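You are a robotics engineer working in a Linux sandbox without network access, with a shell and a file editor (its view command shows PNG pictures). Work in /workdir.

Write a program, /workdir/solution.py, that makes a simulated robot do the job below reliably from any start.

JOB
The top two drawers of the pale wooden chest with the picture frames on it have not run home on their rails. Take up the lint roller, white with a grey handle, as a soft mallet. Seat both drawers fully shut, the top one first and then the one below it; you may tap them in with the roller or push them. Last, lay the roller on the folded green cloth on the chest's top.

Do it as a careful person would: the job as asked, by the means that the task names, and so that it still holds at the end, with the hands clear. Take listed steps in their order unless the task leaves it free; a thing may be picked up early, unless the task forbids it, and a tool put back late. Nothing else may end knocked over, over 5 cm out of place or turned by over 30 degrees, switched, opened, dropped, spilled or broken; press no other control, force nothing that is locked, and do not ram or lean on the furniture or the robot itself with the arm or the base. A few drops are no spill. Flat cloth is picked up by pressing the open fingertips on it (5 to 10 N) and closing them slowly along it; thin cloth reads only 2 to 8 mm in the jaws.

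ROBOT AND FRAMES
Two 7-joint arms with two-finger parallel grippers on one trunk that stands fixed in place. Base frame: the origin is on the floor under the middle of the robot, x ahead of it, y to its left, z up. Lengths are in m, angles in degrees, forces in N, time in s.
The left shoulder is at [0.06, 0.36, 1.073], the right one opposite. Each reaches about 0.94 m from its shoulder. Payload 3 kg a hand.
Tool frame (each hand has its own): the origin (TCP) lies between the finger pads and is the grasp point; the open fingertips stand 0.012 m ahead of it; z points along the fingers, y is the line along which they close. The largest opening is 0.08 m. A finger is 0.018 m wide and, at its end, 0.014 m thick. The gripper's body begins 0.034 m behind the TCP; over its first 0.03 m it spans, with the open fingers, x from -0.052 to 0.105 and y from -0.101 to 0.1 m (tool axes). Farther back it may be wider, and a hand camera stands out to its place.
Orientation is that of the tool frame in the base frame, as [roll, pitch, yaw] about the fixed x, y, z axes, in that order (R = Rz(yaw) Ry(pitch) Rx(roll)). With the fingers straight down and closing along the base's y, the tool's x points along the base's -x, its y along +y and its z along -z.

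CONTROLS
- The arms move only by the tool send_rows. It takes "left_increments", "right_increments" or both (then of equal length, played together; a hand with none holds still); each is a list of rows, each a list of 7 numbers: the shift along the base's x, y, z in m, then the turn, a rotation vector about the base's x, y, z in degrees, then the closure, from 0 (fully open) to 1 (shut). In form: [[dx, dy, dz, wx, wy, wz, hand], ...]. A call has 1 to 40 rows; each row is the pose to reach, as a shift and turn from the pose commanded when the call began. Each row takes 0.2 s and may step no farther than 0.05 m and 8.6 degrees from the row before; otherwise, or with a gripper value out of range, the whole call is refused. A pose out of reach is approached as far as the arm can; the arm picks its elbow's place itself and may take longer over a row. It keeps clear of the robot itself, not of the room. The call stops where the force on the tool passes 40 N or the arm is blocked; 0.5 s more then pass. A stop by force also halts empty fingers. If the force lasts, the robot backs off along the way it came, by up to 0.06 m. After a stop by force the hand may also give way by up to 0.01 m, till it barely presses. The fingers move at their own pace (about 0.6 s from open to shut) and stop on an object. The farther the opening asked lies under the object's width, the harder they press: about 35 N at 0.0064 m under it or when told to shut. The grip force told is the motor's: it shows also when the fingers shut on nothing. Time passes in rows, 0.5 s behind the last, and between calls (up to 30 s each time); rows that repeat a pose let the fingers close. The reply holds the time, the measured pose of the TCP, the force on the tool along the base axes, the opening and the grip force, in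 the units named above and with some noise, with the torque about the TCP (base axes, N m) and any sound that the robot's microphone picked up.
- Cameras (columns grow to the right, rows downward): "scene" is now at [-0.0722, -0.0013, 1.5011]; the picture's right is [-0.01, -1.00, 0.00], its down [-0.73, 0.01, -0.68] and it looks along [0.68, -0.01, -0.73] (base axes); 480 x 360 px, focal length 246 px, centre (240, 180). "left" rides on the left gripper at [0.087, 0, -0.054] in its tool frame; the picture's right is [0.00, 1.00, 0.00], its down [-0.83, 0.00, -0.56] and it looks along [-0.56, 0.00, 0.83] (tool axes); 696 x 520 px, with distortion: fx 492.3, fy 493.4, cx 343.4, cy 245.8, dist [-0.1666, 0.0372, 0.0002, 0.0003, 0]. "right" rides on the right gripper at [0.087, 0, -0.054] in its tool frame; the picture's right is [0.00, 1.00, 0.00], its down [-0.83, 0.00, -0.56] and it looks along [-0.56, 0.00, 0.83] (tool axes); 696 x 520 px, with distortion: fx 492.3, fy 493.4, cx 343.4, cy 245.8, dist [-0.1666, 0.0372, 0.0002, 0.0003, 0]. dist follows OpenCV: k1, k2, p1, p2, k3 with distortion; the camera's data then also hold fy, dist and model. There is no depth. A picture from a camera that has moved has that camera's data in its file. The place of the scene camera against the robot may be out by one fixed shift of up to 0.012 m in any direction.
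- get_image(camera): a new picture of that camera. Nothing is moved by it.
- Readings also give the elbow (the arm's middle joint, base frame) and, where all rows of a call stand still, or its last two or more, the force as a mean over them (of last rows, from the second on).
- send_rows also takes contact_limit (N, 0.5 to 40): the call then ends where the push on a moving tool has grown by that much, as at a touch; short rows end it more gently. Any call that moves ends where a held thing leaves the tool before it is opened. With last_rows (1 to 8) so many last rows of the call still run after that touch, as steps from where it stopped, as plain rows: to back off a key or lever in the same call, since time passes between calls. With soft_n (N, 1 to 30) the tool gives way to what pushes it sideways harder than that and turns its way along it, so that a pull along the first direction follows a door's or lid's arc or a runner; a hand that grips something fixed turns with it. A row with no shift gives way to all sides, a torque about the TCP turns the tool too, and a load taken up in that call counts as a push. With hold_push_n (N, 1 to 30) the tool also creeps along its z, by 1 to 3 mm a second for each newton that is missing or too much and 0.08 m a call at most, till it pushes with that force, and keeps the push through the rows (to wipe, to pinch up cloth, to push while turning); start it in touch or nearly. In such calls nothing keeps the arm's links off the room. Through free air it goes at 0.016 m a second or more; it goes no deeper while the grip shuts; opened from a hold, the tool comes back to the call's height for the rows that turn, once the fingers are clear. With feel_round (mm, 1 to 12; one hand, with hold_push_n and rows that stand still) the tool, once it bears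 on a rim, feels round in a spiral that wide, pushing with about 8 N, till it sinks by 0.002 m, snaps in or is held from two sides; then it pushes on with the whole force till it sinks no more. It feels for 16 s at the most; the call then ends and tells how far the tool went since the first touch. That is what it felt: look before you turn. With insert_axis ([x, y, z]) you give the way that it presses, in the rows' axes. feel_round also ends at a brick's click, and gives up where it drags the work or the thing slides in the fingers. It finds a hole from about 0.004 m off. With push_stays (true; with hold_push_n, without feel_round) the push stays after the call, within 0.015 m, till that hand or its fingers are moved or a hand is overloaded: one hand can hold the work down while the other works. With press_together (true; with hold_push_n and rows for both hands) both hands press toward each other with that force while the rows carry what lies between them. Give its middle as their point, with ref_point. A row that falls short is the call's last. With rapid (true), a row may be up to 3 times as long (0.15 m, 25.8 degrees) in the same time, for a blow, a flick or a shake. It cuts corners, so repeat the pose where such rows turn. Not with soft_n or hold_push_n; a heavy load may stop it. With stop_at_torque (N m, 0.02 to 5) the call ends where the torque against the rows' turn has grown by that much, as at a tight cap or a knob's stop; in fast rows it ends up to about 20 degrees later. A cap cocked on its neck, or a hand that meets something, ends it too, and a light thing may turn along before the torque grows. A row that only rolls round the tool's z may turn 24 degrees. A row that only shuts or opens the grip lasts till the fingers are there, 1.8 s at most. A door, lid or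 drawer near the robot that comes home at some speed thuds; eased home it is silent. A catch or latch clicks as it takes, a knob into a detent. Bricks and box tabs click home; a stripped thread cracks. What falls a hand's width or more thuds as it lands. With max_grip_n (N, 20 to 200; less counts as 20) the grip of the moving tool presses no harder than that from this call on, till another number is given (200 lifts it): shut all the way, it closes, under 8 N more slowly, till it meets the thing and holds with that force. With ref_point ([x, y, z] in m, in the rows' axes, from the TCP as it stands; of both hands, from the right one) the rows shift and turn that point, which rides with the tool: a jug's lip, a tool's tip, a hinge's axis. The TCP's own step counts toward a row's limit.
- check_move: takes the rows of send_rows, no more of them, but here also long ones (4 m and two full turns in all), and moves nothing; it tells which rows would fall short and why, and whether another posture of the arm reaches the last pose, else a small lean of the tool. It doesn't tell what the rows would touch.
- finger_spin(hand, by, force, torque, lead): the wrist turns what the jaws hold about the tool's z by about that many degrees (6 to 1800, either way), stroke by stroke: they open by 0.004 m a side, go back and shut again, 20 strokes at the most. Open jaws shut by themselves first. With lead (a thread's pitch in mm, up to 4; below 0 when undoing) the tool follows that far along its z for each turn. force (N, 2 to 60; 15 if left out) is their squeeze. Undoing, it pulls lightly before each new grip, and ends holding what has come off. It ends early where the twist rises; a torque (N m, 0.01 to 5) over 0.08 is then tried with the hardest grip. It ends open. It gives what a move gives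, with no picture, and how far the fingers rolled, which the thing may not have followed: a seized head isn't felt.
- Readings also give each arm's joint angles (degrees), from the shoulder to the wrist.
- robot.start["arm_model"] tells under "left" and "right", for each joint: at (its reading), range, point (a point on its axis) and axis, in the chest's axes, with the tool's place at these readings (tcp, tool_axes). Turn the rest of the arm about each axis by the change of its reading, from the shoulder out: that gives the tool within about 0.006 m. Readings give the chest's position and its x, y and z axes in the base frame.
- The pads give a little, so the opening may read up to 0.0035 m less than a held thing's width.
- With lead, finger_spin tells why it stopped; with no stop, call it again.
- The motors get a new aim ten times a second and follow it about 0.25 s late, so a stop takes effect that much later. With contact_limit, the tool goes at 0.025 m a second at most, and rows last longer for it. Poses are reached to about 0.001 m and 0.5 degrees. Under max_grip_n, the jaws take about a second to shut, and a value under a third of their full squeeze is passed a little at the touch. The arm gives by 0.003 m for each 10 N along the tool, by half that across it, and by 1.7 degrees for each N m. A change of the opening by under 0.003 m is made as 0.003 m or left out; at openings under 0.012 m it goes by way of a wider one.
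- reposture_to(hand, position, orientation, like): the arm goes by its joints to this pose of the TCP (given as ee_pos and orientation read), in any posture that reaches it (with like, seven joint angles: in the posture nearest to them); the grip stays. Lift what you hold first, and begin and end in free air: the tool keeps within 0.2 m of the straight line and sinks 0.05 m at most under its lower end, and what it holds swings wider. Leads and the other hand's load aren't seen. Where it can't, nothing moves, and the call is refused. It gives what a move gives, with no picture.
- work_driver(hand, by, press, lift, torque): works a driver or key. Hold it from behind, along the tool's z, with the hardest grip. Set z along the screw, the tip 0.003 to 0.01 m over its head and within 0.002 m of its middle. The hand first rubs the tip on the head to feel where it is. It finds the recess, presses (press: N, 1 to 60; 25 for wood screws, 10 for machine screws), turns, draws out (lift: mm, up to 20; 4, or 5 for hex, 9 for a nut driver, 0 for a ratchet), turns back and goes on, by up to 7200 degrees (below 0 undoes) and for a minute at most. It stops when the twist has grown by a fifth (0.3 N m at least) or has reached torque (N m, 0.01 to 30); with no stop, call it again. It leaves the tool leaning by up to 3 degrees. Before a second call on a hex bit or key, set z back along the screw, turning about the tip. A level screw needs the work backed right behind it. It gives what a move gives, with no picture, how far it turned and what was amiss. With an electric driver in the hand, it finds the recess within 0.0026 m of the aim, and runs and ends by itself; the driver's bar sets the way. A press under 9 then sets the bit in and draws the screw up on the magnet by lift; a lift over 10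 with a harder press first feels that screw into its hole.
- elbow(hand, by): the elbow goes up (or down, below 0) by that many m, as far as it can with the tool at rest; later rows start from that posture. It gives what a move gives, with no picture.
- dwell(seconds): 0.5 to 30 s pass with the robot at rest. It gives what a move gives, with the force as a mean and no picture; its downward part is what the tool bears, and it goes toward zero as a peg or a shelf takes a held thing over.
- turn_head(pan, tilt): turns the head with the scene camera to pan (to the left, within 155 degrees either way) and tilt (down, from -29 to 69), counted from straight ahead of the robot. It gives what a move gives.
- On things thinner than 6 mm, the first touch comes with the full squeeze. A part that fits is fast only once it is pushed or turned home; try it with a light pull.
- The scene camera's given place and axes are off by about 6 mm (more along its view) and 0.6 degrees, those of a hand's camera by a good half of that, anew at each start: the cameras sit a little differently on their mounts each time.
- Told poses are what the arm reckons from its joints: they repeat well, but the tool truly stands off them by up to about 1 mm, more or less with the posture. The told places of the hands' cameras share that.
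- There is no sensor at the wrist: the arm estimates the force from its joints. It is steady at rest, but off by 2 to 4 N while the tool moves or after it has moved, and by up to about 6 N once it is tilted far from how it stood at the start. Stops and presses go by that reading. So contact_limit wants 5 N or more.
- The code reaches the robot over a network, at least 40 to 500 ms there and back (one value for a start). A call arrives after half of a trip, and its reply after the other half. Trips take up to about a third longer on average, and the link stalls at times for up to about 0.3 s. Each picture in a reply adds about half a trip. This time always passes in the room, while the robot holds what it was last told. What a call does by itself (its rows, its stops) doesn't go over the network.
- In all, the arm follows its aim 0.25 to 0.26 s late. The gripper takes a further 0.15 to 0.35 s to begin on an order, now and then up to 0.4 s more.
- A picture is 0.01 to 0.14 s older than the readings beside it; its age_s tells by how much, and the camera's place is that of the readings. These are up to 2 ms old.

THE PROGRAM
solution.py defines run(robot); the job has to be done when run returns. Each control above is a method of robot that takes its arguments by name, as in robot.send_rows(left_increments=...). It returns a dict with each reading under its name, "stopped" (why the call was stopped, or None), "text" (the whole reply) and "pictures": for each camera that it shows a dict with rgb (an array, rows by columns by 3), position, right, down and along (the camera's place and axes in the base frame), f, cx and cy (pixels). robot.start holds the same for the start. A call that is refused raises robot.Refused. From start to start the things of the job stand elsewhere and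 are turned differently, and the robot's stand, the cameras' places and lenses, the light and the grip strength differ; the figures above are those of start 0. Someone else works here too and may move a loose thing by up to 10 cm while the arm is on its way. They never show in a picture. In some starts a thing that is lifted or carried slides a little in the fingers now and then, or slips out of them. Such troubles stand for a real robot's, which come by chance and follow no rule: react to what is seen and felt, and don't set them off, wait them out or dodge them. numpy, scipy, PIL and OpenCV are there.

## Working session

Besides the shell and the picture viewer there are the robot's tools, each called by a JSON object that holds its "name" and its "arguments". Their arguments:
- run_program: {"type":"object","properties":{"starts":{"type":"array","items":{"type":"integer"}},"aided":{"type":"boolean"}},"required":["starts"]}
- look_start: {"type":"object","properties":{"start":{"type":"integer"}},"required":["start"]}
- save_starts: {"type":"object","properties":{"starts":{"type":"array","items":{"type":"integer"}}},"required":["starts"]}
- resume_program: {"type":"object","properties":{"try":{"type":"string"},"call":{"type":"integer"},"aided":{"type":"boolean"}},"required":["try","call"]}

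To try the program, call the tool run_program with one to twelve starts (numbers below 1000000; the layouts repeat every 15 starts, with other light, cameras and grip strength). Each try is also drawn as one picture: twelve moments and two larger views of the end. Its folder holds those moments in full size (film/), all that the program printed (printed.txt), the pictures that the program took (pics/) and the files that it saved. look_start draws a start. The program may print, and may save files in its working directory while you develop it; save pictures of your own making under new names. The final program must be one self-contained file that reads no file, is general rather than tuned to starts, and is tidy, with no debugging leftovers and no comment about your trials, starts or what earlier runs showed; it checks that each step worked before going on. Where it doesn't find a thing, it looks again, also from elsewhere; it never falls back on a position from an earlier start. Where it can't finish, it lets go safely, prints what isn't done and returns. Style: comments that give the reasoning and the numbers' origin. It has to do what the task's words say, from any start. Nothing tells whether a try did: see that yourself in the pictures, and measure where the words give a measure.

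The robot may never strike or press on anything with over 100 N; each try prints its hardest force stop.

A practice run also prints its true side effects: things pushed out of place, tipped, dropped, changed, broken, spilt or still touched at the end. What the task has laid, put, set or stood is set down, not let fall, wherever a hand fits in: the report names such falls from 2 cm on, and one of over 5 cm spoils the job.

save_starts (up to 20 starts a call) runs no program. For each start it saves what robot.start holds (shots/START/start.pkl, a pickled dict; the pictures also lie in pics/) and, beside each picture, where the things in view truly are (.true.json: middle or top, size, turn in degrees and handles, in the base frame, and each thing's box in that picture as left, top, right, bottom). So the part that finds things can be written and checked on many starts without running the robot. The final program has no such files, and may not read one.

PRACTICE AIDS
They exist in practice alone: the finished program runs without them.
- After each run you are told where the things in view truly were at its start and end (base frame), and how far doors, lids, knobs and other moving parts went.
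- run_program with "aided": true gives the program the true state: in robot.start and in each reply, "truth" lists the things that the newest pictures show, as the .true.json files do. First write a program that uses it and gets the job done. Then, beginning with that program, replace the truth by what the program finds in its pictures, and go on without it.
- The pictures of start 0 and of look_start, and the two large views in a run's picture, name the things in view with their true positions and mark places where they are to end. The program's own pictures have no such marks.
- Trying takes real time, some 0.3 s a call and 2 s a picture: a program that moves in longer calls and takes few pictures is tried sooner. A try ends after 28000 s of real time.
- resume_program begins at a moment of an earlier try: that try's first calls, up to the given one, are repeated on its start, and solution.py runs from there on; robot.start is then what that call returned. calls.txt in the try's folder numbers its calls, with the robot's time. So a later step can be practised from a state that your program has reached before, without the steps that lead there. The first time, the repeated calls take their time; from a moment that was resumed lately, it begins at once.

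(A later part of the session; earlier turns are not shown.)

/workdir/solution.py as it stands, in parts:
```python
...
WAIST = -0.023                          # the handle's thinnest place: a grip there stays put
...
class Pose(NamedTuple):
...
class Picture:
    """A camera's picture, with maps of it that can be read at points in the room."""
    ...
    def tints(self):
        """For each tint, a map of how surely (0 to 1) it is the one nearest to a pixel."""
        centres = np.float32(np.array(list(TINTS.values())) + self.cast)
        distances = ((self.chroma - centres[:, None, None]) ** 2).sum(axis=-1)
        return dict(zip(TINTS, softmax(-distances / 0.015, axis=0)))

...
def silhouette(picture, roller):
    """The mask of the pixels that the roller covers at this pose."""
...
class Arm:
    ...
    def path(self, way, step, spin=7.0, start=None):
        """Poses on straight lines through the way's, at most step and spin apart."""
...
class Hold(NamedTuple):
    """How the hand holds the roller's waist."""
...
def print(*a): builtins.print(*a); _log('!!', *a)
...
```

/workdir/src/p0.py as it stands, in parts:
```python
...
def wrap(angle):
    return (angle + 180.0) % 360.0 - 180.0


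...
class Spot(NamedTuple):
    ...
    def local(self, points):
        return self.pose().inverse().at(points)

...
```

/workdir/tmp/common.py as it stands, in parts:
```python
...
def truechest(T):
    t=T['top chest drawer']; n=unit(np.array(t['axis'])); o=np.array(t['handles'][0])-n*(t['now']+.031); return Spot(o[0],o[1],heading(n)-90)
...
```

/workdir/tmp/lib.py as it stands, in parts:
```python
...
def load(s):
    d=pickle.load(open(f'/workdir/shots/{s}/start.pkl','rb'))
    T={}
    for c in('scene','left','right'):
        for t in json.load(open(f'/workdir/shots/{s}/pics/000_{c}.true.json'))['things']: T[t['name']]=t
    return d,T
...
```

{"name": "run_program", "arguments": {"starts": [0,24,7]}}

```text
start 0: the program ran to its end; ended at 89 s after 45 calls; force stops 0; side effects: none; picture: runs/008_start0/film.png
truly, at the start (base frame, m): lint roller middle [0.585, -0.008, 1.046], turned 42.0 degrees; top chest drawer middle [0.762, 0.089, 0.944], slid to 0.05 (shut 0.0, open 0.36); fourth chest drawer middle [0.758, 0.094, 0.784], slid to 0.05 (shut 0.0, open 0.36); folded cleaning cloth middle [0.749, -0.222, 1.03], turned -168.0 degrees; photo frame middle [0.793, 0.023, 1.109], turned -93.0 degrees
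truly, at the end (base frame, m): lint roller middle [0.734, -0.242, 1.066], turned 59.0 degrees; top chest drawer middle [0.798, 0.054, 0.944], slid to -0.0 (shut 0.0, open 0.36); fourth chest drawer middle [0.793, 0.058, 0.784], slid to -0.0 (shut 0.0, open 0.36); folded cleaning cloth middle [0.749, -0.222, 1.03], turned -168.0 degrees; photo frame middle [0.793, 0.023, 1.109], turned -93.0 degrees
truly, parts that move: top chest drawer slides from 0 (shut) to 360 (open) mm: 50 at the start, -0 to 50 on the way, -0 at the end; fourth chest drawer slides from 0 (shut) to 360 (open) mm: 50 at the start, -0 to 50 on the way, -0 at the end; third chest drawer slides from 0 (shut) to 360 (open) mm: 0 at the start, 0 to 0 on the way, 0 at the end
Both drawers are shut and the roller lies on the cloth.

start 24: the program ran to its end; ended at 94 s after 45 calls; force stops 0; side effects: none; picture: runs/008_start24/film.png
truly, at the start (base frame, m): lint roller middle [0.583, -0.053, 1.046], turned 45.0 degrees; top chest drawer middle [0.762, 0.089, 0.944], slid to 0.05 (shut 0.0, open 0.36); fourth chest drawer middle [0.758, 0.093, 0.784], slid to 0.05 (shut 0.0, open 0.36); folded cleaning cloth middle [0.735, -0.205, 1.03], turned -138.0 degrees; photo frame middle [0.786, 0.016, 1.109], turned -93.0 degrees; colouring pencil middle [0.675, 0.08, 0.931], turned -136.0 degrees; colouring pencil middle [0.688, 0.098, 0.931], turned -135.0 degrees; photo frame middle [0.92, 0.206, 1.109], turned -83.0 degrees
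truly, at the end (base frame, m): lint roller middle [0.707, -0.207, 1.066], turned 0.0 degrees; top chest drawer middle [0.798, 0.054, 0.944], slid to -0.0 (shut 0.0, open 0.36); fourth chest drawer middle [0.793, 0.058, 0.784], slid to -0.0 (shut 0.0, open 0.36); folded cleaning cloth middle [0.735, -0.205, 1.03], turned -138.0 degrees; photo frame middle [0.786, 0.016, 1.109], turned -93.0 degrees
truly, parts that move: top chest drawer slides from 0 (shut) to 360 (open) mm: 50 at the start, -0 to 50 on the way, -0 at the end; fourth chest drawer slides from 0 (shut) to 360 (open) mm: 50 at the start, -0 to 50 on the way, -0 at the end; third chest drawer slides from 0 (shut) to 360 (open) mm: 0 at the start, 0 to 0 on the way, 0 at the end
Both drawers are shut and the roller lies on the cloth.

start 7: the program ran to its end; ended at 137 s after 82 calls; force stops 0; side effects: folded cloth was pushed out of place; picture: runs/008_start7/film.png
truly, at the start (base frame, m): lint roller middle [0.705, -0.073, 1.046], turned -149.0 degrees; top chest drawer middle [0.833, 0.089, 0.944], slid to 0.05 (shut 0.0, open 0.36); fourth chest drawer middle [0.829, 0.093, 0.784], slid to 0.05 (shut 0.0, open 0.36); folded cleaning cloth middle [0.882, -0.178, 1.03], turned -8.0 degrees; photo frame middle [0.844, 0.077, 1.109], turned -93.0 degrees
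truly, at the end (base frame, m): lint roller middle [0.716, -0.043, 1.046], turned -154.0 degrees; top chest drawer middle [0.868, 0.054, 0.944], slid to -0.0 (shut 0.0, open 0.36); fourth chest drawer middle [0.864, 0.058, 0.784], slid to -0.0 (shut 0.0, open 0.36); folded cleaning cloth middle [0.977, -0.247, 1.03], turned -42.0 degrees; photo frame middle [0.844, 0.078, 1.109], turned -93.0 degrees; photo frame middle [1.05, 0.015, 1.141], turned -97.0 degrees; pinned note middle [0.767, -0.288, 0.867], its own corners [[0.713, -0.271, 0.86], [0.788, -0.325, 0.823], [0.81, -0.324, 0.891], [0.741, -0.255, 0.912]], 39% lying open; pinned note middle [0.641, -0.158, 0.815], its own corners [[0.542, -0.093, 0.698], [0.72, -0.254, 0.701], [0.725, -0.238, 0.939], [0.555, -0.068, 0.931]], 10% lying open; window handle middle [0.781, -0.47, 1.5], turned to 0.0 degrees (shut 0.0, open 90.0)
truly, parts that move: top chest drawer slides from 0 (shut) to 360 (open) mm: 50 at the start, -0 to 50 on the way, -0 at the end; fourth chest drawer slides from 0 (shut) to 360 (open) mm: 50 at the start, -0 to 50 on the way, -0 at the end; window handle turns from 0 (shut) to 90 (open) degrees: 0 at the start, 0 to 0 on the way, 0 at the end; third chest drawer slides from 0 (shut) to 360 (open) mm: 0 at the start, 0 to 0 on the way, 0 at the end
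Setback: the hand met something on its way down to the roller.
Setback: the cloth is not where it was seen.
Setback: the cloth is out of reach.
Setback: the cloth is out of reach.
Setback: the cloth is out of reach.
Setback: the cloth is out of reach.
Setback: the cloth is out of reach.
Setback: the cloth is out of reach.
Setback: the cloth is out of reach.
Setback: the cloth is out of reach.
Stopped, because there were too many setbacks. Not done: laying the roller on the cloth.
```

View /workdir/runs/008_start7/film.png

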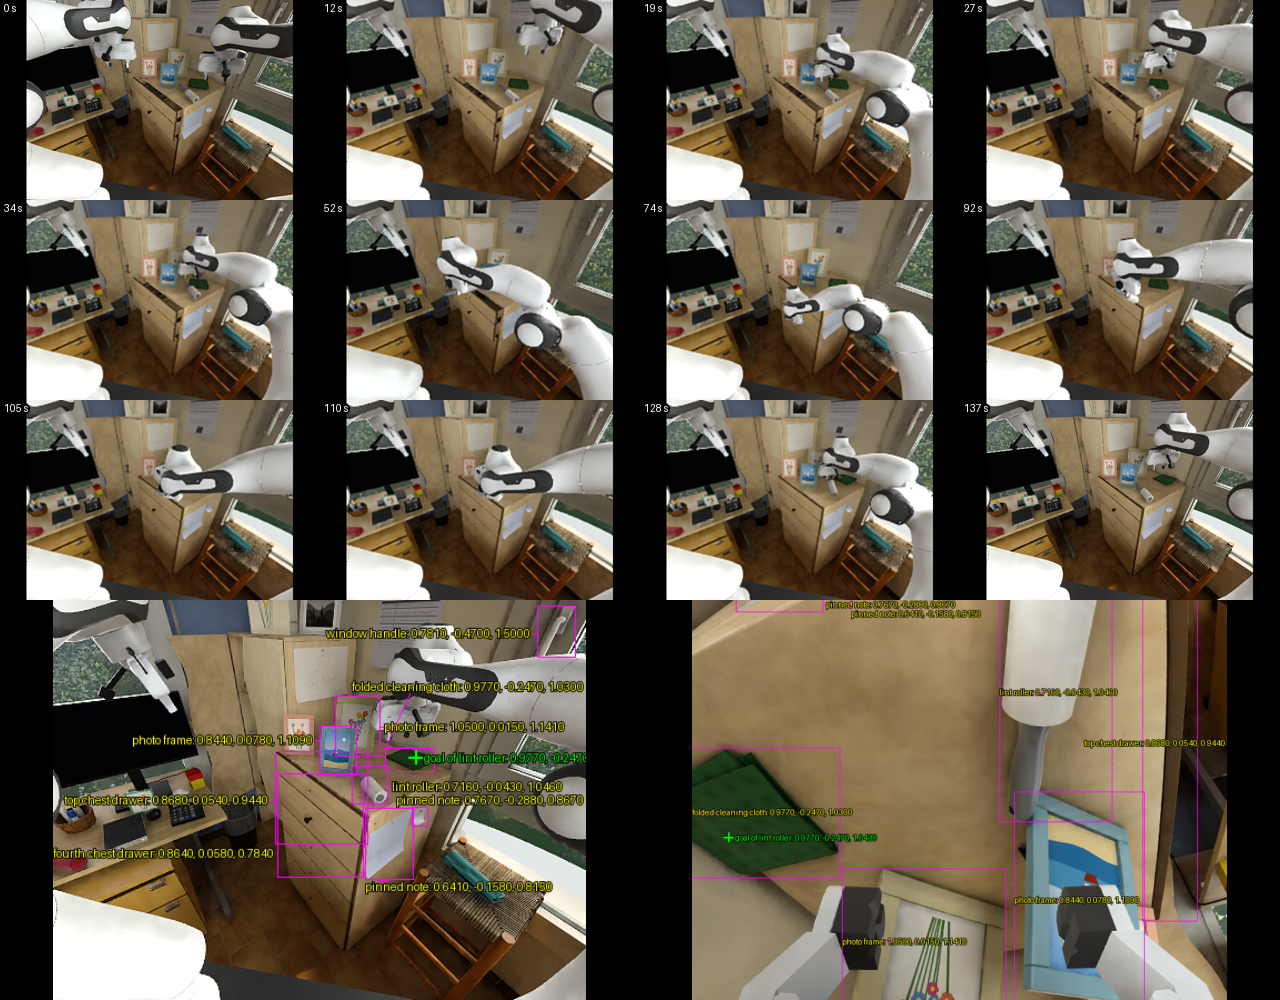

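```bash
cd /workdir && cut -c1-230 runs/008_start7/log.txt | head -150
```

```text
   find_cloth -> S(0.883,-0.166,-3.7) 0.7s
   fit_chest -> [189.1420, S(0.763,0.158,44.6)] 1.0s
   fit_chest -> [194.2365, S(0.766,0.161,44.9)] 0.9s
   fit_chest -> [189.5667, S(0.762,0.158,44.7)] 1.1s
   fit_chest -> [108.3421, S(0.716,0.139,49.1)] 0.8s
     l t9.1 n7  p [0.5051, 0.494, 1.3554] e [0, 0, 0] F [1.1, -0.5, -0.3] gap 0.08 q7 -62.7 
     r t10.9 n5  p [0.6067, -0.1652, 1.3586] e [0, 0, 0] F [-1.4, -1.7, -0.6] gap 0.08 q7 0.7 
     pic 0 left
     pic 1 right
   fit_chest -> [216.5206, S(0.758,0.162,45.0)] 0.7s
> survey
> withdraw
     r t13.1 n1  p [0.5984, -0.1654, 1.3584] e [0, -1, 0] F [1.8, -0.2, -1.0] gap 0.08 q7 0.5 
     pic 2 right
     pic 3 left
     pic 4 scene
   find_cloth -> S(0.879,-0.169,-5.4) 0.1s
   fit_roller -> [P([0.706, -0.068, 1.046],-148), 0.7997] 0.1s
   find_frames -> {blue:S(0.801,0.085,266.5), pink:S(0.946,0.270,293.7), beige:S(1.013,0.013,281.7)} 1.4s
> take
   layings (0, 0) 33 3.29
   layings (0, 10) 79 2.08
   layings (0, -10) 4 6.97
   layings (180, 0) 20 3.29
   layings (180, 10) 46 2.08
   layings (180, -10) 2 6.97
   plan_grasp -> [(180, 0), 0, [P([0.635, -0.097, 1.24],-148), P([0.726, -0.056, 1.136],-148), P([0.726, -0.056, 1.046],-148)]] 1.1s
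     r t19.1 n10  p [0.7253, -0.0555, 1.1364] e [0, 0, 1] F [-1.0, -0.4, -0.1] gap 0.052 q7 -4.9 
     pic 5 right
   fit_roller -> [P([0.704, -0.069, 1.046],-148), 0.8519] 0.1s
     r t23.4 n24 8.0 p [0.7238, -0.0561, 1.0807] e [0, 1, 35] F [0.5, 0.8, 0.3] gap 0.052 q7 -4.6 stopped in row 17 (right hand): the force on the tool changed by as much as was 
!! Setback: the hand met something on its way down to the roller.
> survey
> withdraw
     r t26.5 n12  p [0.6332, -0.0988, 1.2396] e [0, -1, 0] F [-1.8, -0.5, -0.5] gap 0.052 q7 -5.7 
     r t28.1 n5  p [0.5987, -0.1637, 1.3591] e [0, 1, 1] F [-0.7, -0.2, -0.4] gap 0.08 q7 0.6 
     pic 6 right
     pic 7 left
     pic 8 scene
   find_cloth -> S(0.876,-0.173,-5.8) 0.1s
   fit_roller -> [P([0.758, -0.093, 1.046],-154), 0.7792] 0.1s
   find_frames -> {blue:S(0.800,0.085,267.0), pink:S(0.945,0.270,293.6), beige:S(1.012,0.014,282.3)} 1.2s
> take
   layings (0, 0) 38 3.21
   layings (0, 10) 84 2.00
   layings (0, -10) 6 6.90
   layings (180, 0) 22 3.21
   layings (180, 10) 49 2.00
   layings (180, -10) 3 6.90
   plan_grasp -> [(180, -10), 0, [P([0.686, -0.119, 1.24],-154), P([0.779, -0.083, 1.136],-154), P([0.779, -0.083, 1.046],-154)]] 1.0s
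     r t34.2 n11  p [0.7787, -0.0835, 1.1361] e [0, 0, 1] F [-0.9, -1.8, -1.2] gap 0.052 q7 -3.7 
     pic 9 right
   fit_roller -> [P([0.76, -0.094, 1.046],-154), 0.8099] 0.1s
     r t39.8 n24 8.0 p [0.781, -0.0838, 1.0447] e [0, 0, -1] F [0.8, 0.3, -0.6] gap 0.052 q7 -3.4 
     pic 10 right
   fit_roller -> [P([0.76, -0.092, 1.046],-154), 0.4489] 0.2s
     r t41.9 n6  p [0.781, -0.0835, 1.0437] e [0, 0, -1] F [0.3, 0.5, -0.6] gap 0.0245 q7 -3.4 
     r t44.4 n10  p [0.7814, -0.0842, 1.1352] e [1, 0, 0] F [0.8, 0.0, -3.9] gap 0.0245 q7 -3.8 
> shut top
     pic 11 left
   drawer_out top -> 0.0480 0.0s
     r t51.8 n33  p [0.5119, 0.237, 1.1411] e [-1, -1, 1] F [0.1, -1.6, -3.3] gap 0.0245 q7 -77.6 
     r t53.3 n5  p [0.5122, 0.2382, 0.9915] e [0, 1, 0] F [0.5, -0.3, -1.4] gap 0.0243 q7 -74.7 
     r t61.4 n34 30.0 p [0.5699, 0.1806, 0.9965] e [-21, 22, 5] F [-2.6, 1.2, -2.2] gap 0.024 q7 -82.2 stopped in row 27 (right hand): the force on the tool changed by as much as was 
     r t62.6 n3  p [0.5119, 0.2393, 0.9913] e [1, 0, -1] F [1.0, -1.3, -2.6] gap 0.0238 q7 -74.5 
     pic 12 left
   drawer_out top -> -0.0010 0.0s
> shut second
     pic 13 left
   drawer_out second -> 0.0490 0.0s
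     r t64.4 n5  p [0.5115, 0.2378, 0.8453] e [0, 0, 0] F [-0.2, -2.1, -1.7] gap 0.0238 q7 -72.6 
     r t73.9 n34 30.0 p [0.5836, 0.1668, 0.8473] e [-8, 8, 2] F [-14.5, 11.1, 1.1] gap 0.0238 q7 -81.6 
     r t76.1 n4  p [0.5116, 0.2387, 0.8453] e [0, 0, 0] F [0.2, 1.2, -1.2] gap 0.0232 q7 -72.5 
     pic 14 left
   drawer_out second -> -0.0010 0.0s
     r t77.4 n3  p [0.5626, 0.1878, 0.8449] e [0, 0, 0] F [0.7, 0.3, -0.6] gap 0.0232 q7 -78.0 
     r t84.0 n33 32.0 p [0.5857, 0.1651, 0.8455] e [-21, 22, 1] F [-1.6, 0.2, -1.9] gap 0.0232 q7 -81.2 stopped in row 27 (right hand): the force on the tool changed by as much as was 
     r t85.5 n4  p [0.5109, 0.2384, 0.844] e [0, -1, -1] F [-0.2, 0.0, -1.9] gap 0.0232 q7 -72.0 
     pic 15 left
   drawer_out second -> -0.0010 0.0s
> lay
> withdraw
     r t88.6 n11  p [0.4976, 0.2522, 1.1404] e [1, -1, 0] F [-0.9, 0.6, -2.8] gap 0.0225 q7 -76.4 
     r t91.5 n7  p [0.5238, 0.0719, 1.1396] e [0, 2, 0] F [-1.3, 0.6, -1.2] gap 0.0225 q7 -87.6 
   layings (180, -10) 3 6.90
     r t95.4 n16  p [0.8408, -0.139, 1.1257] e [-1, 0, 0] F [-1.0, -0.5, -2.9] gap 0.0225 q7 -122.8 
     pic 16 left
     pic 17 right
   cloth_has_moved -> True 0.3s
!! Setback: the cloth is not where it was seen.
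> withdraw
     r t99.2 n14  p [0.5254, 0.0712, 1.1398] e [1, 1, 0] F [-1.1, 0.2, -1.9] gap 0.0225 q7 -92.7 
> lay
> withdraw
     r t100.2 n2  p [0.5235, 0.0698, 1.14] e [-1, -1, 0] F [-2.1, 0.0, -2.0] gap 0.0225 q7 -92.9 
     r t101.0 n1  p [0.5245, 0.071, 1.14] e [0, 1, 0] F [-1.1, -0.3, -1.7] gap 0.0225 q7 -92.7 
   layings (180, -10) 0 []
!! Setback: the cloth is out of reach.
> withdraw
     r t102.0 n2  p [0.5247, 0.0701, 1.1409] e [0, 0, 1] F [-1.4, 0.1, -1.8] gap 0.0225 q7 -92.9 
> lay
> withdraw
     r t103.0 n2  p [0.5238, 0.07, 1.1394] e [0, 0, -1] F [-0.4, -0.6, -1.3] gap 0.0225 q7 -92.8 
     r t103.8 n1  p [0.5245, 0.0713, 1.1399] e [0, 1, 0] F [-0.7, 0.1, -0.7] gap 0.0225 q7 -92.7 
   layings (180, -10) 0 []
!! Setback: the cloth is out of reach.
> withdraw
     r t104.8 n2  p [0.5244, 0.0698, 1.1405] e [0, -1, 0] F [-0.4, 0.7, -1.2] gap 0.0225 q7 -92.9 
> lay
> withdraw
     r t105.8 n2  p [0.5241, 0.0708, 1.1401] e [0, 0, 0] F [0.0, 0.4, -1.1] gap 0.0225 q7 -92.8 
     r t106.5 n1  p [0.5246, 0.0698, 1.1394] e [0, -1, -1] F [-0.2, 0.2, -0.8] gap 0.0225 q7 -92.9 
   layings (180, -10) 0 []
!! Setback: the cloth is out of reach.
> withdraw
     r t107.6 n2  p [0.5243, 0.071, 1.14] e [0, 1, 0] F [-0.1, -0.6, -1.3] gap 0.0225 q7 -92.7 
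> lay
> withdraw
     r t108.5 n2  p [0.5247, 0.07, 1.1397] e [0, 0, 0] F [-0.1, -0.1, -1.3] gap 0.0225 q7 -92.9 
     r t109.3 n1  p [0.5236, 0.0708, 1.1405] e [-1, 0, 0] F [-1.3, -2.0, -1.3] gap 0.0225 q7 -92.8 
   layings (180, -10) 0 []
!! Setback: the cloth is out of reach.
> withdraw
     r t110.5 n2  p [0.5246, 0.0702, 1.1398] e [0, 0, 0] F [-0.4, -1.9, -0.5] gap 0.0225 q7 -92.9 
> lay
> withdraw
     r t111.4 n2  p [0.5243, 0.0702, 1.1398] e [0, 0, 0] F [-0.4, -2.1, -1.2] gap 0.0225 q7 -92.9 
     r t112.2 n1  p [0.5242, 0.0711, 1.1404] e [0, 1, 0] F [-0.5, -2.2, -1.4] gap 0.0225 q7 -92.7 
   layings (180, -10) 0 []
!! Setback: the cloth is out of reach.
> withdraw
     r t113.2 n2  p [0.5244, 0.07, 1.1401] e [0, 0, 0] F [0.1, -1.4, -0.9] gap 0.0225 q7 -92.9 
> lay
> withdraw
     r t114.2 n2  p [0.5243, 0.07, 1.1401] e [0, 0, 0] F [0.0, -1.3, -0.7] gap 0.0225 q7 -92.9 
     r t115.0 n1  p [0.5243, 0.07, 1.1401] e [0, 0, 0] F [0.0, -1.3, -0.8] gap 0.0225 q7 -92.9 
   layings (180, -10) 0 []
!! Setback: the cloth is out of reach.
> withdraw
     r t116.0 n2  p [0.5241, 0.0713, 1.1395] e [0, 1, -1] F [-0.1, -1.8, -0.2] gap 0.0225 q7 -92.7 
> lay
> withdraw
     r t117.0 n2  p [0.5246, 0.0703, 1.1404] e [0, 0, 0] F [0.3, -1.7, -1.1] gap 0.0225 q7 -92.9 
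     r t117.8 n1  p [0.5235, 0.07, 1.1401] e [-1, 0, 0] F [0.2, -1.6, -0.9] gap 0.0225 q7 -92.8 
   layings (180, -10) 0 []
!! Setback: the cloth is out of reach.
> withdraw
     r t118.8 n2  p [0.5247, 0.0702, 1.1395] e [0, 0, -1] F [-0.6, -2.9, -0.5] gap 0.0225 q7 -92.8 
> lay
> withdraw
```

```bash
cd /workdir/tmp && cat show.py && ls ../runs/008_start7/film ../runs/008_start7/pics
```

```text
import sys,pickle,numpy as np,cv2
def sheet(ims,cols,out,w=464,h=347):
    o=[]
    for t,im in ims:
        im=cv2.resize(np.ascontiguousarray(im),(w,h),interpolation=cv2.INTER_AREA); cv2.putText(im,t,(5,18),0,.6,(0,0,255),2); o.append(im)
    while len(o)%cols:o.append(np.zeros_like(o[0]))
    cv2.imwrite(out,np.vstack([np.hstack(o[i:i+cols]) for i in range(0,len(o),cols)]))
if __name__=='__main__':
    import glob,os
    fs=[f for d in sys.argv[1].split(',') for f in sorted(glob.glob(d+'/pics/*.png'))]
    if len(sys.argv)>2: fs=[f for f in fs if any(k in os.path.basename(f) for k in sys.argv[2].split(','))]
    w=int(sys.argv[3]) if len(sys.argv)>3 else 400
    sheet([(os.path.basename(f)[:-4],cv2.imread(f)) for f in fs],max(1,min(len(fs),1600//w)),'/workdir/tmp/a.png',w,w*3//4)
../runs/008_start7/film:
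00_0s.png
01_12s.png
02_19s.png
03_27s.png
04_34s.png
05_52s.png
06_74s.png
07_92s.png
08_105s.png
09_110s.png
10_128s.png
11_137s.png

../runs/008_start7/pics:
000_left.json
000_left.png
000_right.json
000_right.png
000_scene.json
000_scene.png
006_left.json
006_left.png
007_right.json
007_right.png
011_right.json
011_right.png
012_left.json
012_left.png
013_scene.json
013_scene.png
017_right.json
017_right.png
023_right.json
023_right.png
024_left.json
024_left.png
025_scene.json
025_scene.png
032_right.json
032_right.png
035_right.json
035_right.png
038_left.json
038_left.png
045_left.json
045_left.png
046_left.json
046_left.png
051_left.json
051_left.png
056_left.json
056_left.png
062_left.json
062_left.png
063_right.json
063_right.png
```

```bash
cd /workdir/tmp && python3 show.py ../runs/008_start7 035_r,038_l,046_l,051_l,056_l,062_l,063_r 530
```

```text
(no output)
```

View /workdir/tmp/a.png

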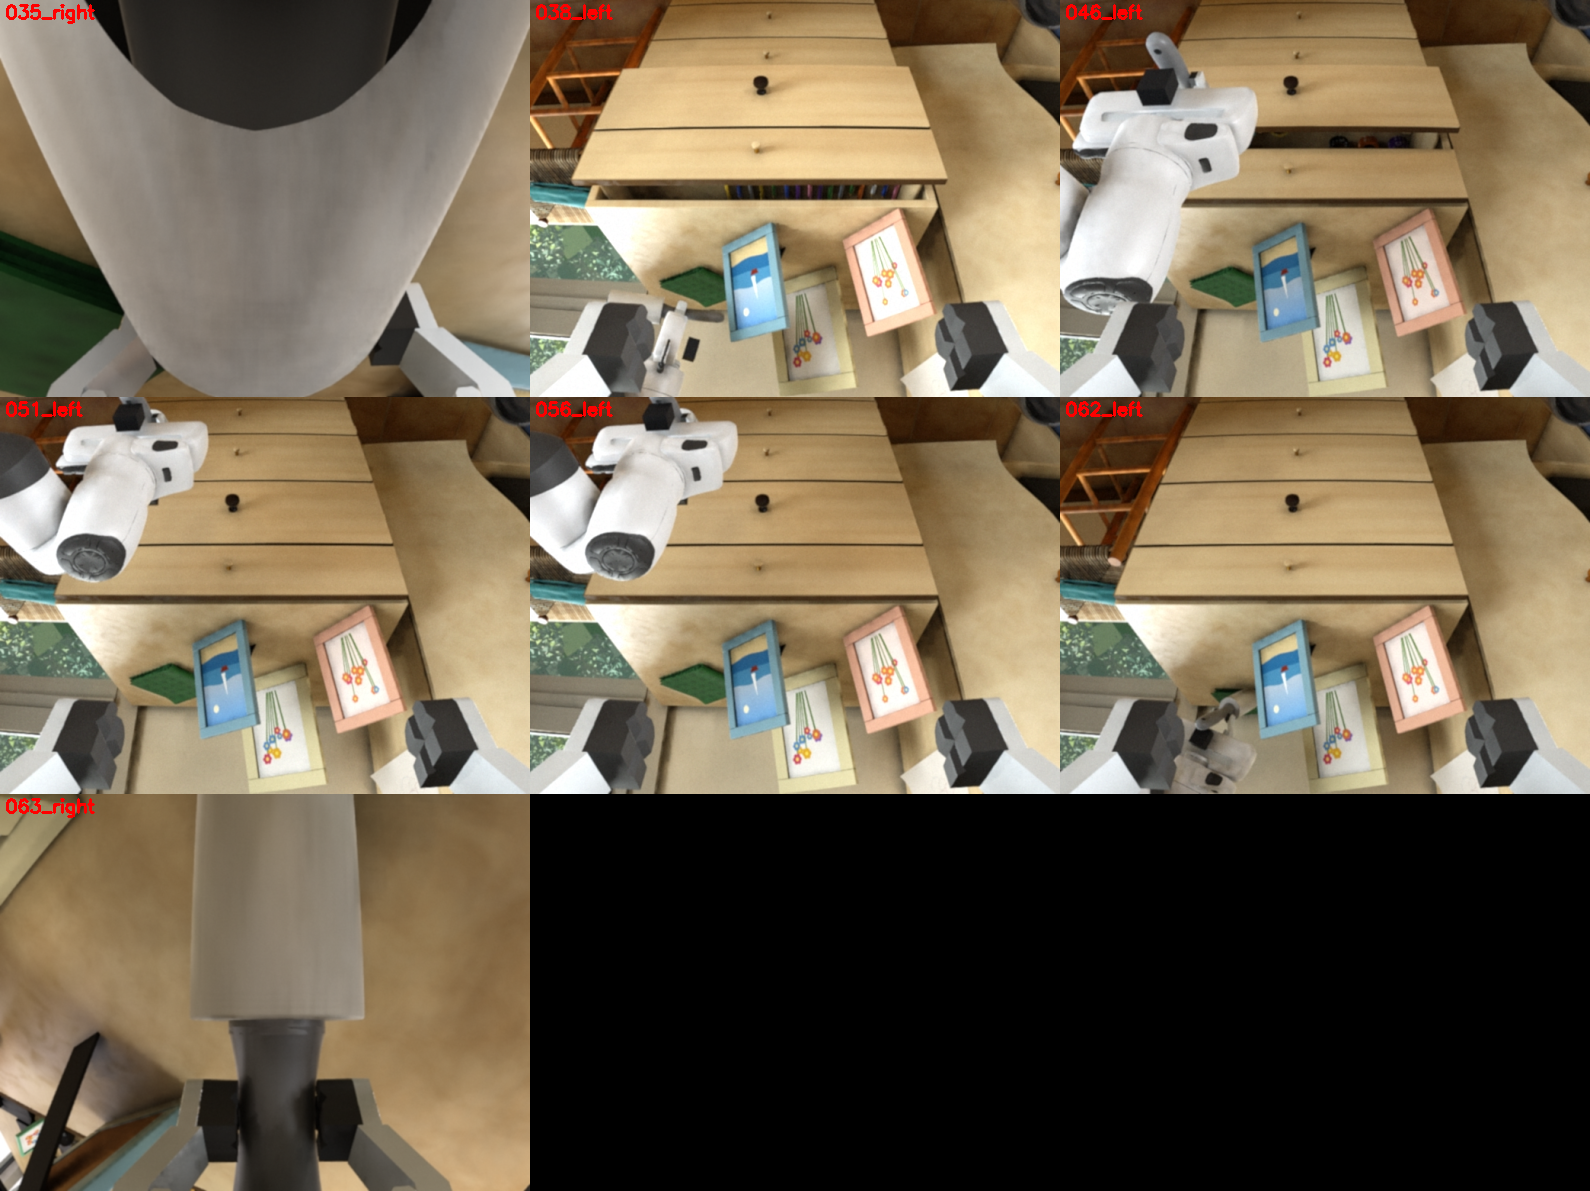

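```bash
cd /workdir/tmp && cat common.py && cat > t5.py <<'EOF'
import sys, pickle; sys.path.insert(0, '..')
from common import *
import solution as S
from solution import *
pics = pickle.load(open('../runs/008_start7/pics.pkl', 'rb'))
cam, d, st = pics[17]
p = Picture(d)
tool = Pose(np.array(st['right_ee_pos']), Rotation.from_euler('xyz', st['right_orientation'], degrees=True))
g = p.tints['grey']; c = g - cv2.GaussianBlur(g, (0, 0), 15)
res = []
for droop in range(0, 80, 3):
    for slide in np.arange(-0.02, 0.03, 0.003):
        R = tool.R * Hold(180, droop).tool(np.zeros(3), 0).R.inv()
        pose = Pose(tool.p + R.apply([-WAIST - slide, 0, 0]), R)
        m = silhouette(p, pose); res.append(((c * m).sum(), droop, round(slide, 3)))
print(sorted(res)[::-1][:5])
EOF
python3 t5.py; cat ../shots/7/pics/000_scene.true.json | head -c 1500
```

```text
import sys,time,pickle,glob; sys.path.insert(0,'/workdir/tmp')
from lib import load
exec(open('/workdir/src/p0.py').read()+open('/workdir/src/p1.py').read())
np.set_printoptions(linewidth=200,suppress=True,precision=3)
def truechest(T):
    t=T['top chest drawer']; n=unit(np.array(t['axis'])); o=np.array(t['handles'][0])-n*(t['now']+.031); return Spot(o[0],o[1],heading(n)-90)
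def spot(t): return Spot(*t['centre'][:2],t['yaw'])
def err(g,t,mod=360): return (*np.round(t.local([g.x,g.y,0])[:2]*1000).astype(int).tolist(),round(float((g.yaw-t.yaw+mod/2)%mod-mod/2),1))
def pmap(f,xs):
    from multiprocessing import Pool
    for r in Pool(2).imap(f,xs):
        if r: print(r,flush=True)
[(np.float32(2349.22), 45, np.float64(-0.002)), (np.float32(2167.672), 45, np.float64(-0.005)), (np.float32(2062.5842), 45, np.float64(-0.008)), (np.float32(2053.4783), 45, np.float64(0.001)), (np.float32(2021.79), 48, np.float64(-0.002))]
{"time_s": 0.0, "things": [{"name": "lint roller", "centre": [0.705, -0.073, 1.046], "size": [0.217, 0.051, 0.051], "yaw": -149.0, "tilt": 0, "foot_top_z": [1.02, 1.071], "handles": [[0.753, -0.044, 1.046]], "box": [274, 151, 311, 185]}, {"name": "top chest drawer", "centre": [0.833, 0.089, 0.944], "handles": [[0.704, 0.218, 0.959]], "moves": "slides", "axis": [-0.71, 0.71, 0.0], "now": 0.05, "shut_open": [0.0, 0.36], "box": [191, 139, 282, 225]}, {"name": "fourth chest drawer", "centre": [0.829, 0.093, 0.784], "handles": [[0.697, 0.226, 0.805]], "moves": "slides", "axis": [-0.71, 0.71, 0.0], "now": 0.05, "shut_open": [0.0, 0.36], "box": [194, 159, 279, 255]}, {"name": "folded cleaning cloth", "centre": [0.882, -0.178, 1.03], "size": [0.161, 0.168, 0.02], "yaw": -8.0, "tilt": 0, "foot_top_z": [1.019, 1.041], "box": [291, 141, 329, 162]}, {"name": "photo frame", "centre": [0.844, 0.077, 1.109], "size": [0.135, 0.089, 0.178], "yaw": -93.0, "tilt": 0, "foot_top_z": [1.02, 1.198], "box": [240, 113, 274, 157]}]}
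```

```bash
cd /workdir/tmp && cat lib.py | head -30; cat > t6.py <<'EOF'
from common import *
import json
for s in list(range(0,30)):
    r = load(s); st, T = r[0], r[-1]
    ch = truechest(T)
    def L(t): 
        p = ch.local(np.array(t['centre'])); return f"u{p[0]:+.3f} n{p[1]:+.3f} y{wrap(t['yaw']-ch.yaw):+4.0f}"
    fr = []
    for cam in ('scene','left','right'):
        for t in json.load(open(f'/workdir/shots/{s}/pics/000_{cam}.true.json'))['things']:
            if t['name']=='photo frame' and L(t) not in fr: fr.append(L(t))
    print(s, s%15, f"ch({ch.x:.2f},{ch.y:.2f},{ch.yaw:.0f})", 'roller', L(T['lint roller']), f"abs{T['lint roller']['yaw']:+4.0f}", 'cloth', L(T['folded cleaning cloth'])[:15], 'fr', fr[:1])
EOF
python3 t6.py
```

```text
import pickle,json,numpy as np,cv2
def load(s):
    d=pickle.load(open(f'/workdir/shots/{s}/start.pkl','rb'))
    T={}
    for c in('scene','left','right'):
        for t in json.load(open(f'/workdir/shots/{s}/pics/000_{c}.true.json'))['things']: T[t['name']]=t
    return d,T
def project(p,P):
    P=np.asarray(P,float); d=P-p['position']
    z=d@np.asarray(p['along']); zz=np.maximum(z,1e-3); x=d@np.asarray(p['right'])/zz; y=d@np.asarray(p['down'])/zz
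    r2=x*x+y*y
    ok=z>0.02
    if 'dist' in p:
        k1,k2,p1,p2,k3=p['dist']; ok&=r2<1.3
        k=1+r2*(k1+r2*(k2+r2*k3)); x,y=x*k+2*p1*x*y+p2*(r2+2*x*x),y*k+p1*(r2+2*y*y)+2*p2*x*y
    u=p['f']*x+p['cx']; v=p.get('fy',p['f'])*y+p['cy']
    return np.where(ok,u,-1e4),np.where(ok,v,-1e4)
def chest(T):
    t=T['top chest drawer']; n=np.array(t['axis']); n/=np.linalg.norm(n); u=np.array([n[1],-n[0],0])
    o=np.array(t['handles'][0])-n*t['now']; o[2]=0
    return o,u,n
def rect(p,o,a,b,ra,rb,res):
    A,B=np.meshgrid(np.arange(*ra,res),np.arange(rb[1],rb[0],-res))
    P=o+A[...,None]*a+B[...,None]*b
    u,v=project(p,P)
    return cv2.remap(p['rgb'][...,::-1].copy(),u.astype('f4'),v.astype('f4'),cv2.INTER_LINEAR)
def grid(im,ra,rb,res,step=.1):
    for a in np.arange(np.ceil(ra[0]/step)*step,ra[1],step):
        x=int(round((a-ra[0])/res)); im[::4,min(x,im.shape[1]-1)]=(0,0,255); cv2.putText(im,f'{a:.2f}',(x+2,12),0,.4,(0,255,255),1)
    for b in np.arange(np.ceil(rb[0]/step)*step,rb[1],step):
0 0 ch(0.69,0.16,45) roller u-0.194 n-0.046 y  -3 abs +42 cloth u-0.230 n-0.313 fr ['u-0.025 n-0.171 y-138']
1 1 ch(0.76,0.16,45) roller u-0.192 n-0.046 y  +0 abs +45 cloth u-0.223 n-0.200 fr []
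2 2 ch(0.69,0.09,45) roller u-0.251 n-0.154 y+108 abs+153 cloth u-0.199 n-0.406 fr ['u+0.000 n-0.209 y-138']
3 3 ch(0.69,0.16,45) roller u-0.192 n-0.030 y  +0 abs +45 cloth u-0.192 n-0.326 fr ['u+0.000 n-0.124 y-138']
4 4 ch(0.69,0.16,45) roller u-0.190 n-0.094 y -54 abs  -9 cloth u-0.168 n-0.392 fr ['u+0.000 n-0.125 y-138']
5 5 ch(0.69,0.16,45) roller u-0.192 n-0.024 y  +0 abs +45 cloth u-0.178 n-0.348 fr ['u+0.000 n-0.118 y-138']
6 6 ch(0.76,0.16,45) roller u-0.217 n-0.084 y-145 abs-100 cloth u-0.202 n-0.355 fr ['u+0.000 n-0.206 y-138']
7 7 ch(0.76,0.16,45) roller u-0.205 n-0.125 y+166 abs-149 cloth u-0.154 n-0.325 fr ['u-0.001 n-0.118 y-138']
8 8 ch(0.76,0.09,45) roller u-0.215 n-0.072 y+172 abs-143 cloth u-0.217 n-0.272 fr ['u-0.001 n-0.224 y-138']
9 9 ch(0.69,0.16,45) roller u-0.227 n-0.075 y  +0 abs +45 cloth u-0.227 n-0.290 fr ['u-0.035 n-0.170 y-138']
10 10 ch(0.76,0.09,45) roller u-0.192 n-0.038 y  +0 abs +45 cloth u-0.225 n-0.230 fr ['u-0.001 n-0.132 y-138']
11 11 ch(0.69,0.09,45) roller u-0.132 n-0.085 y +11 abs +56 cloth u-0.182 n-0.309 fr ['u+0.000 n-0.223 y-138']
12 12 ch(0.69,0.09,45) roller u-0.170 n-0.083 y+101 abs+146 cloth u-0.211 n-0.393 fr []
13 13 ch(0.65,-0.42,0) roller u-0.232 n-0.140 y +95 abs +95 cloth u-0.204 n-0.398 fr ['u-0.032 n-0.170 y-138']
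14 14 ch(0.73,0.13,45) roller u-0.226 n-0.092 y+148 abs-167 cloth u-0.211 n-0.386 fr ['u+0.001 n-0.220 y-138']
15 0 ch(0.69,0.16,45) roller u-0.194 n-0.046 y  -3 abs +42 cloth u-0.230 n-0.313 fr ['u-0.025 n-0.171 y-138']
16 1 ch(0.76,0.16,45) roller u-0.192 n-0.046 y  +0 abs +45 cloth u-0.223 n-0.200 fr ['u+0.000 n-0.141 y-138']
17 2 ch(0.69,0.09,45) roller u-0.251 n-0.154 y+108 abs+153 cloth u-0.199 n-0.406 fr ['u-0.001 n-0.210 y-138']
18 3 ch(0.69,0.16,45) roller u-0.192 n-0.030 y  +0 abs +45 cloth u-0.192 n-0.326 fr ['u+0.000 n-0.124 y-138']
19 4 ch(0.69,0.16,45) roller u-0.190 n-0.094 y -54 abs  -9 cloth u-0.168 n-0.392 fr ['u+0.229 n-0.087 y-128']
20 5 ch(0.69,0.16,45) roller u-0.192 n-0.024 y  +0 abs +45 cloth u-0.178 n-0.348 fr ['u+0.000 n-0.118 y-138']
21 6 ch(0.76,0.16,45) roller u-0.217 n-0.084 y-145 abs-100 cloth u-0.202 n-0.355 fr []
22 7 ch(0.76,0.16,45) roller u-0.205 n-0.125 y+166 abs-149 cloth u-0.154 n-0.325 fr []
23 8 ch(0.76,0.09,45) roller u-0.215 n-0.072 y+172 abs-143 cloth u-0.217 n-0.272 fr []
24 9 ch(0.69,0.16,45) roller u-0.227 n-0.075 y  +0 abs +45 cloth u-0.227 n-0.290 fr ['u-0.035 n-0.170 y-138']
25 10 ch(0.76,0.09,45) roller u-0.192 n-0.038 y  +0 abs +45 cloth u-0.225 n-0.230 fr ['u-0.001 n-0.132 y-138']
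26 11 ch(0.69,0.09,45) roller u-0.132 n-0.085 y +11 abs +56 cloth u-0.182 n-0.309 fr ['u+0.000 n-0.223 y-138']
27 12 ch(0.69,0.09,45) roller u-0.170 n-0.083 y+101 abs+146 cloth u-0.211 n-0.393 fr ['u-0.001 n-0.225 y-138']
28 13 ch(0.65,-0.42,0) roller u-0.232 n-0.140 y +95 abs +95 cloth u-0.204 n-0.398 fr ['u-0.032 n-0.170 y-138']
29 14 ch(0.73,0.13,45) roller u-0.227 n-0.092 y+148 abs-167 cloth u-0.212 n-0.387 fr ['u-0.000 n-0.219 y-138']
```

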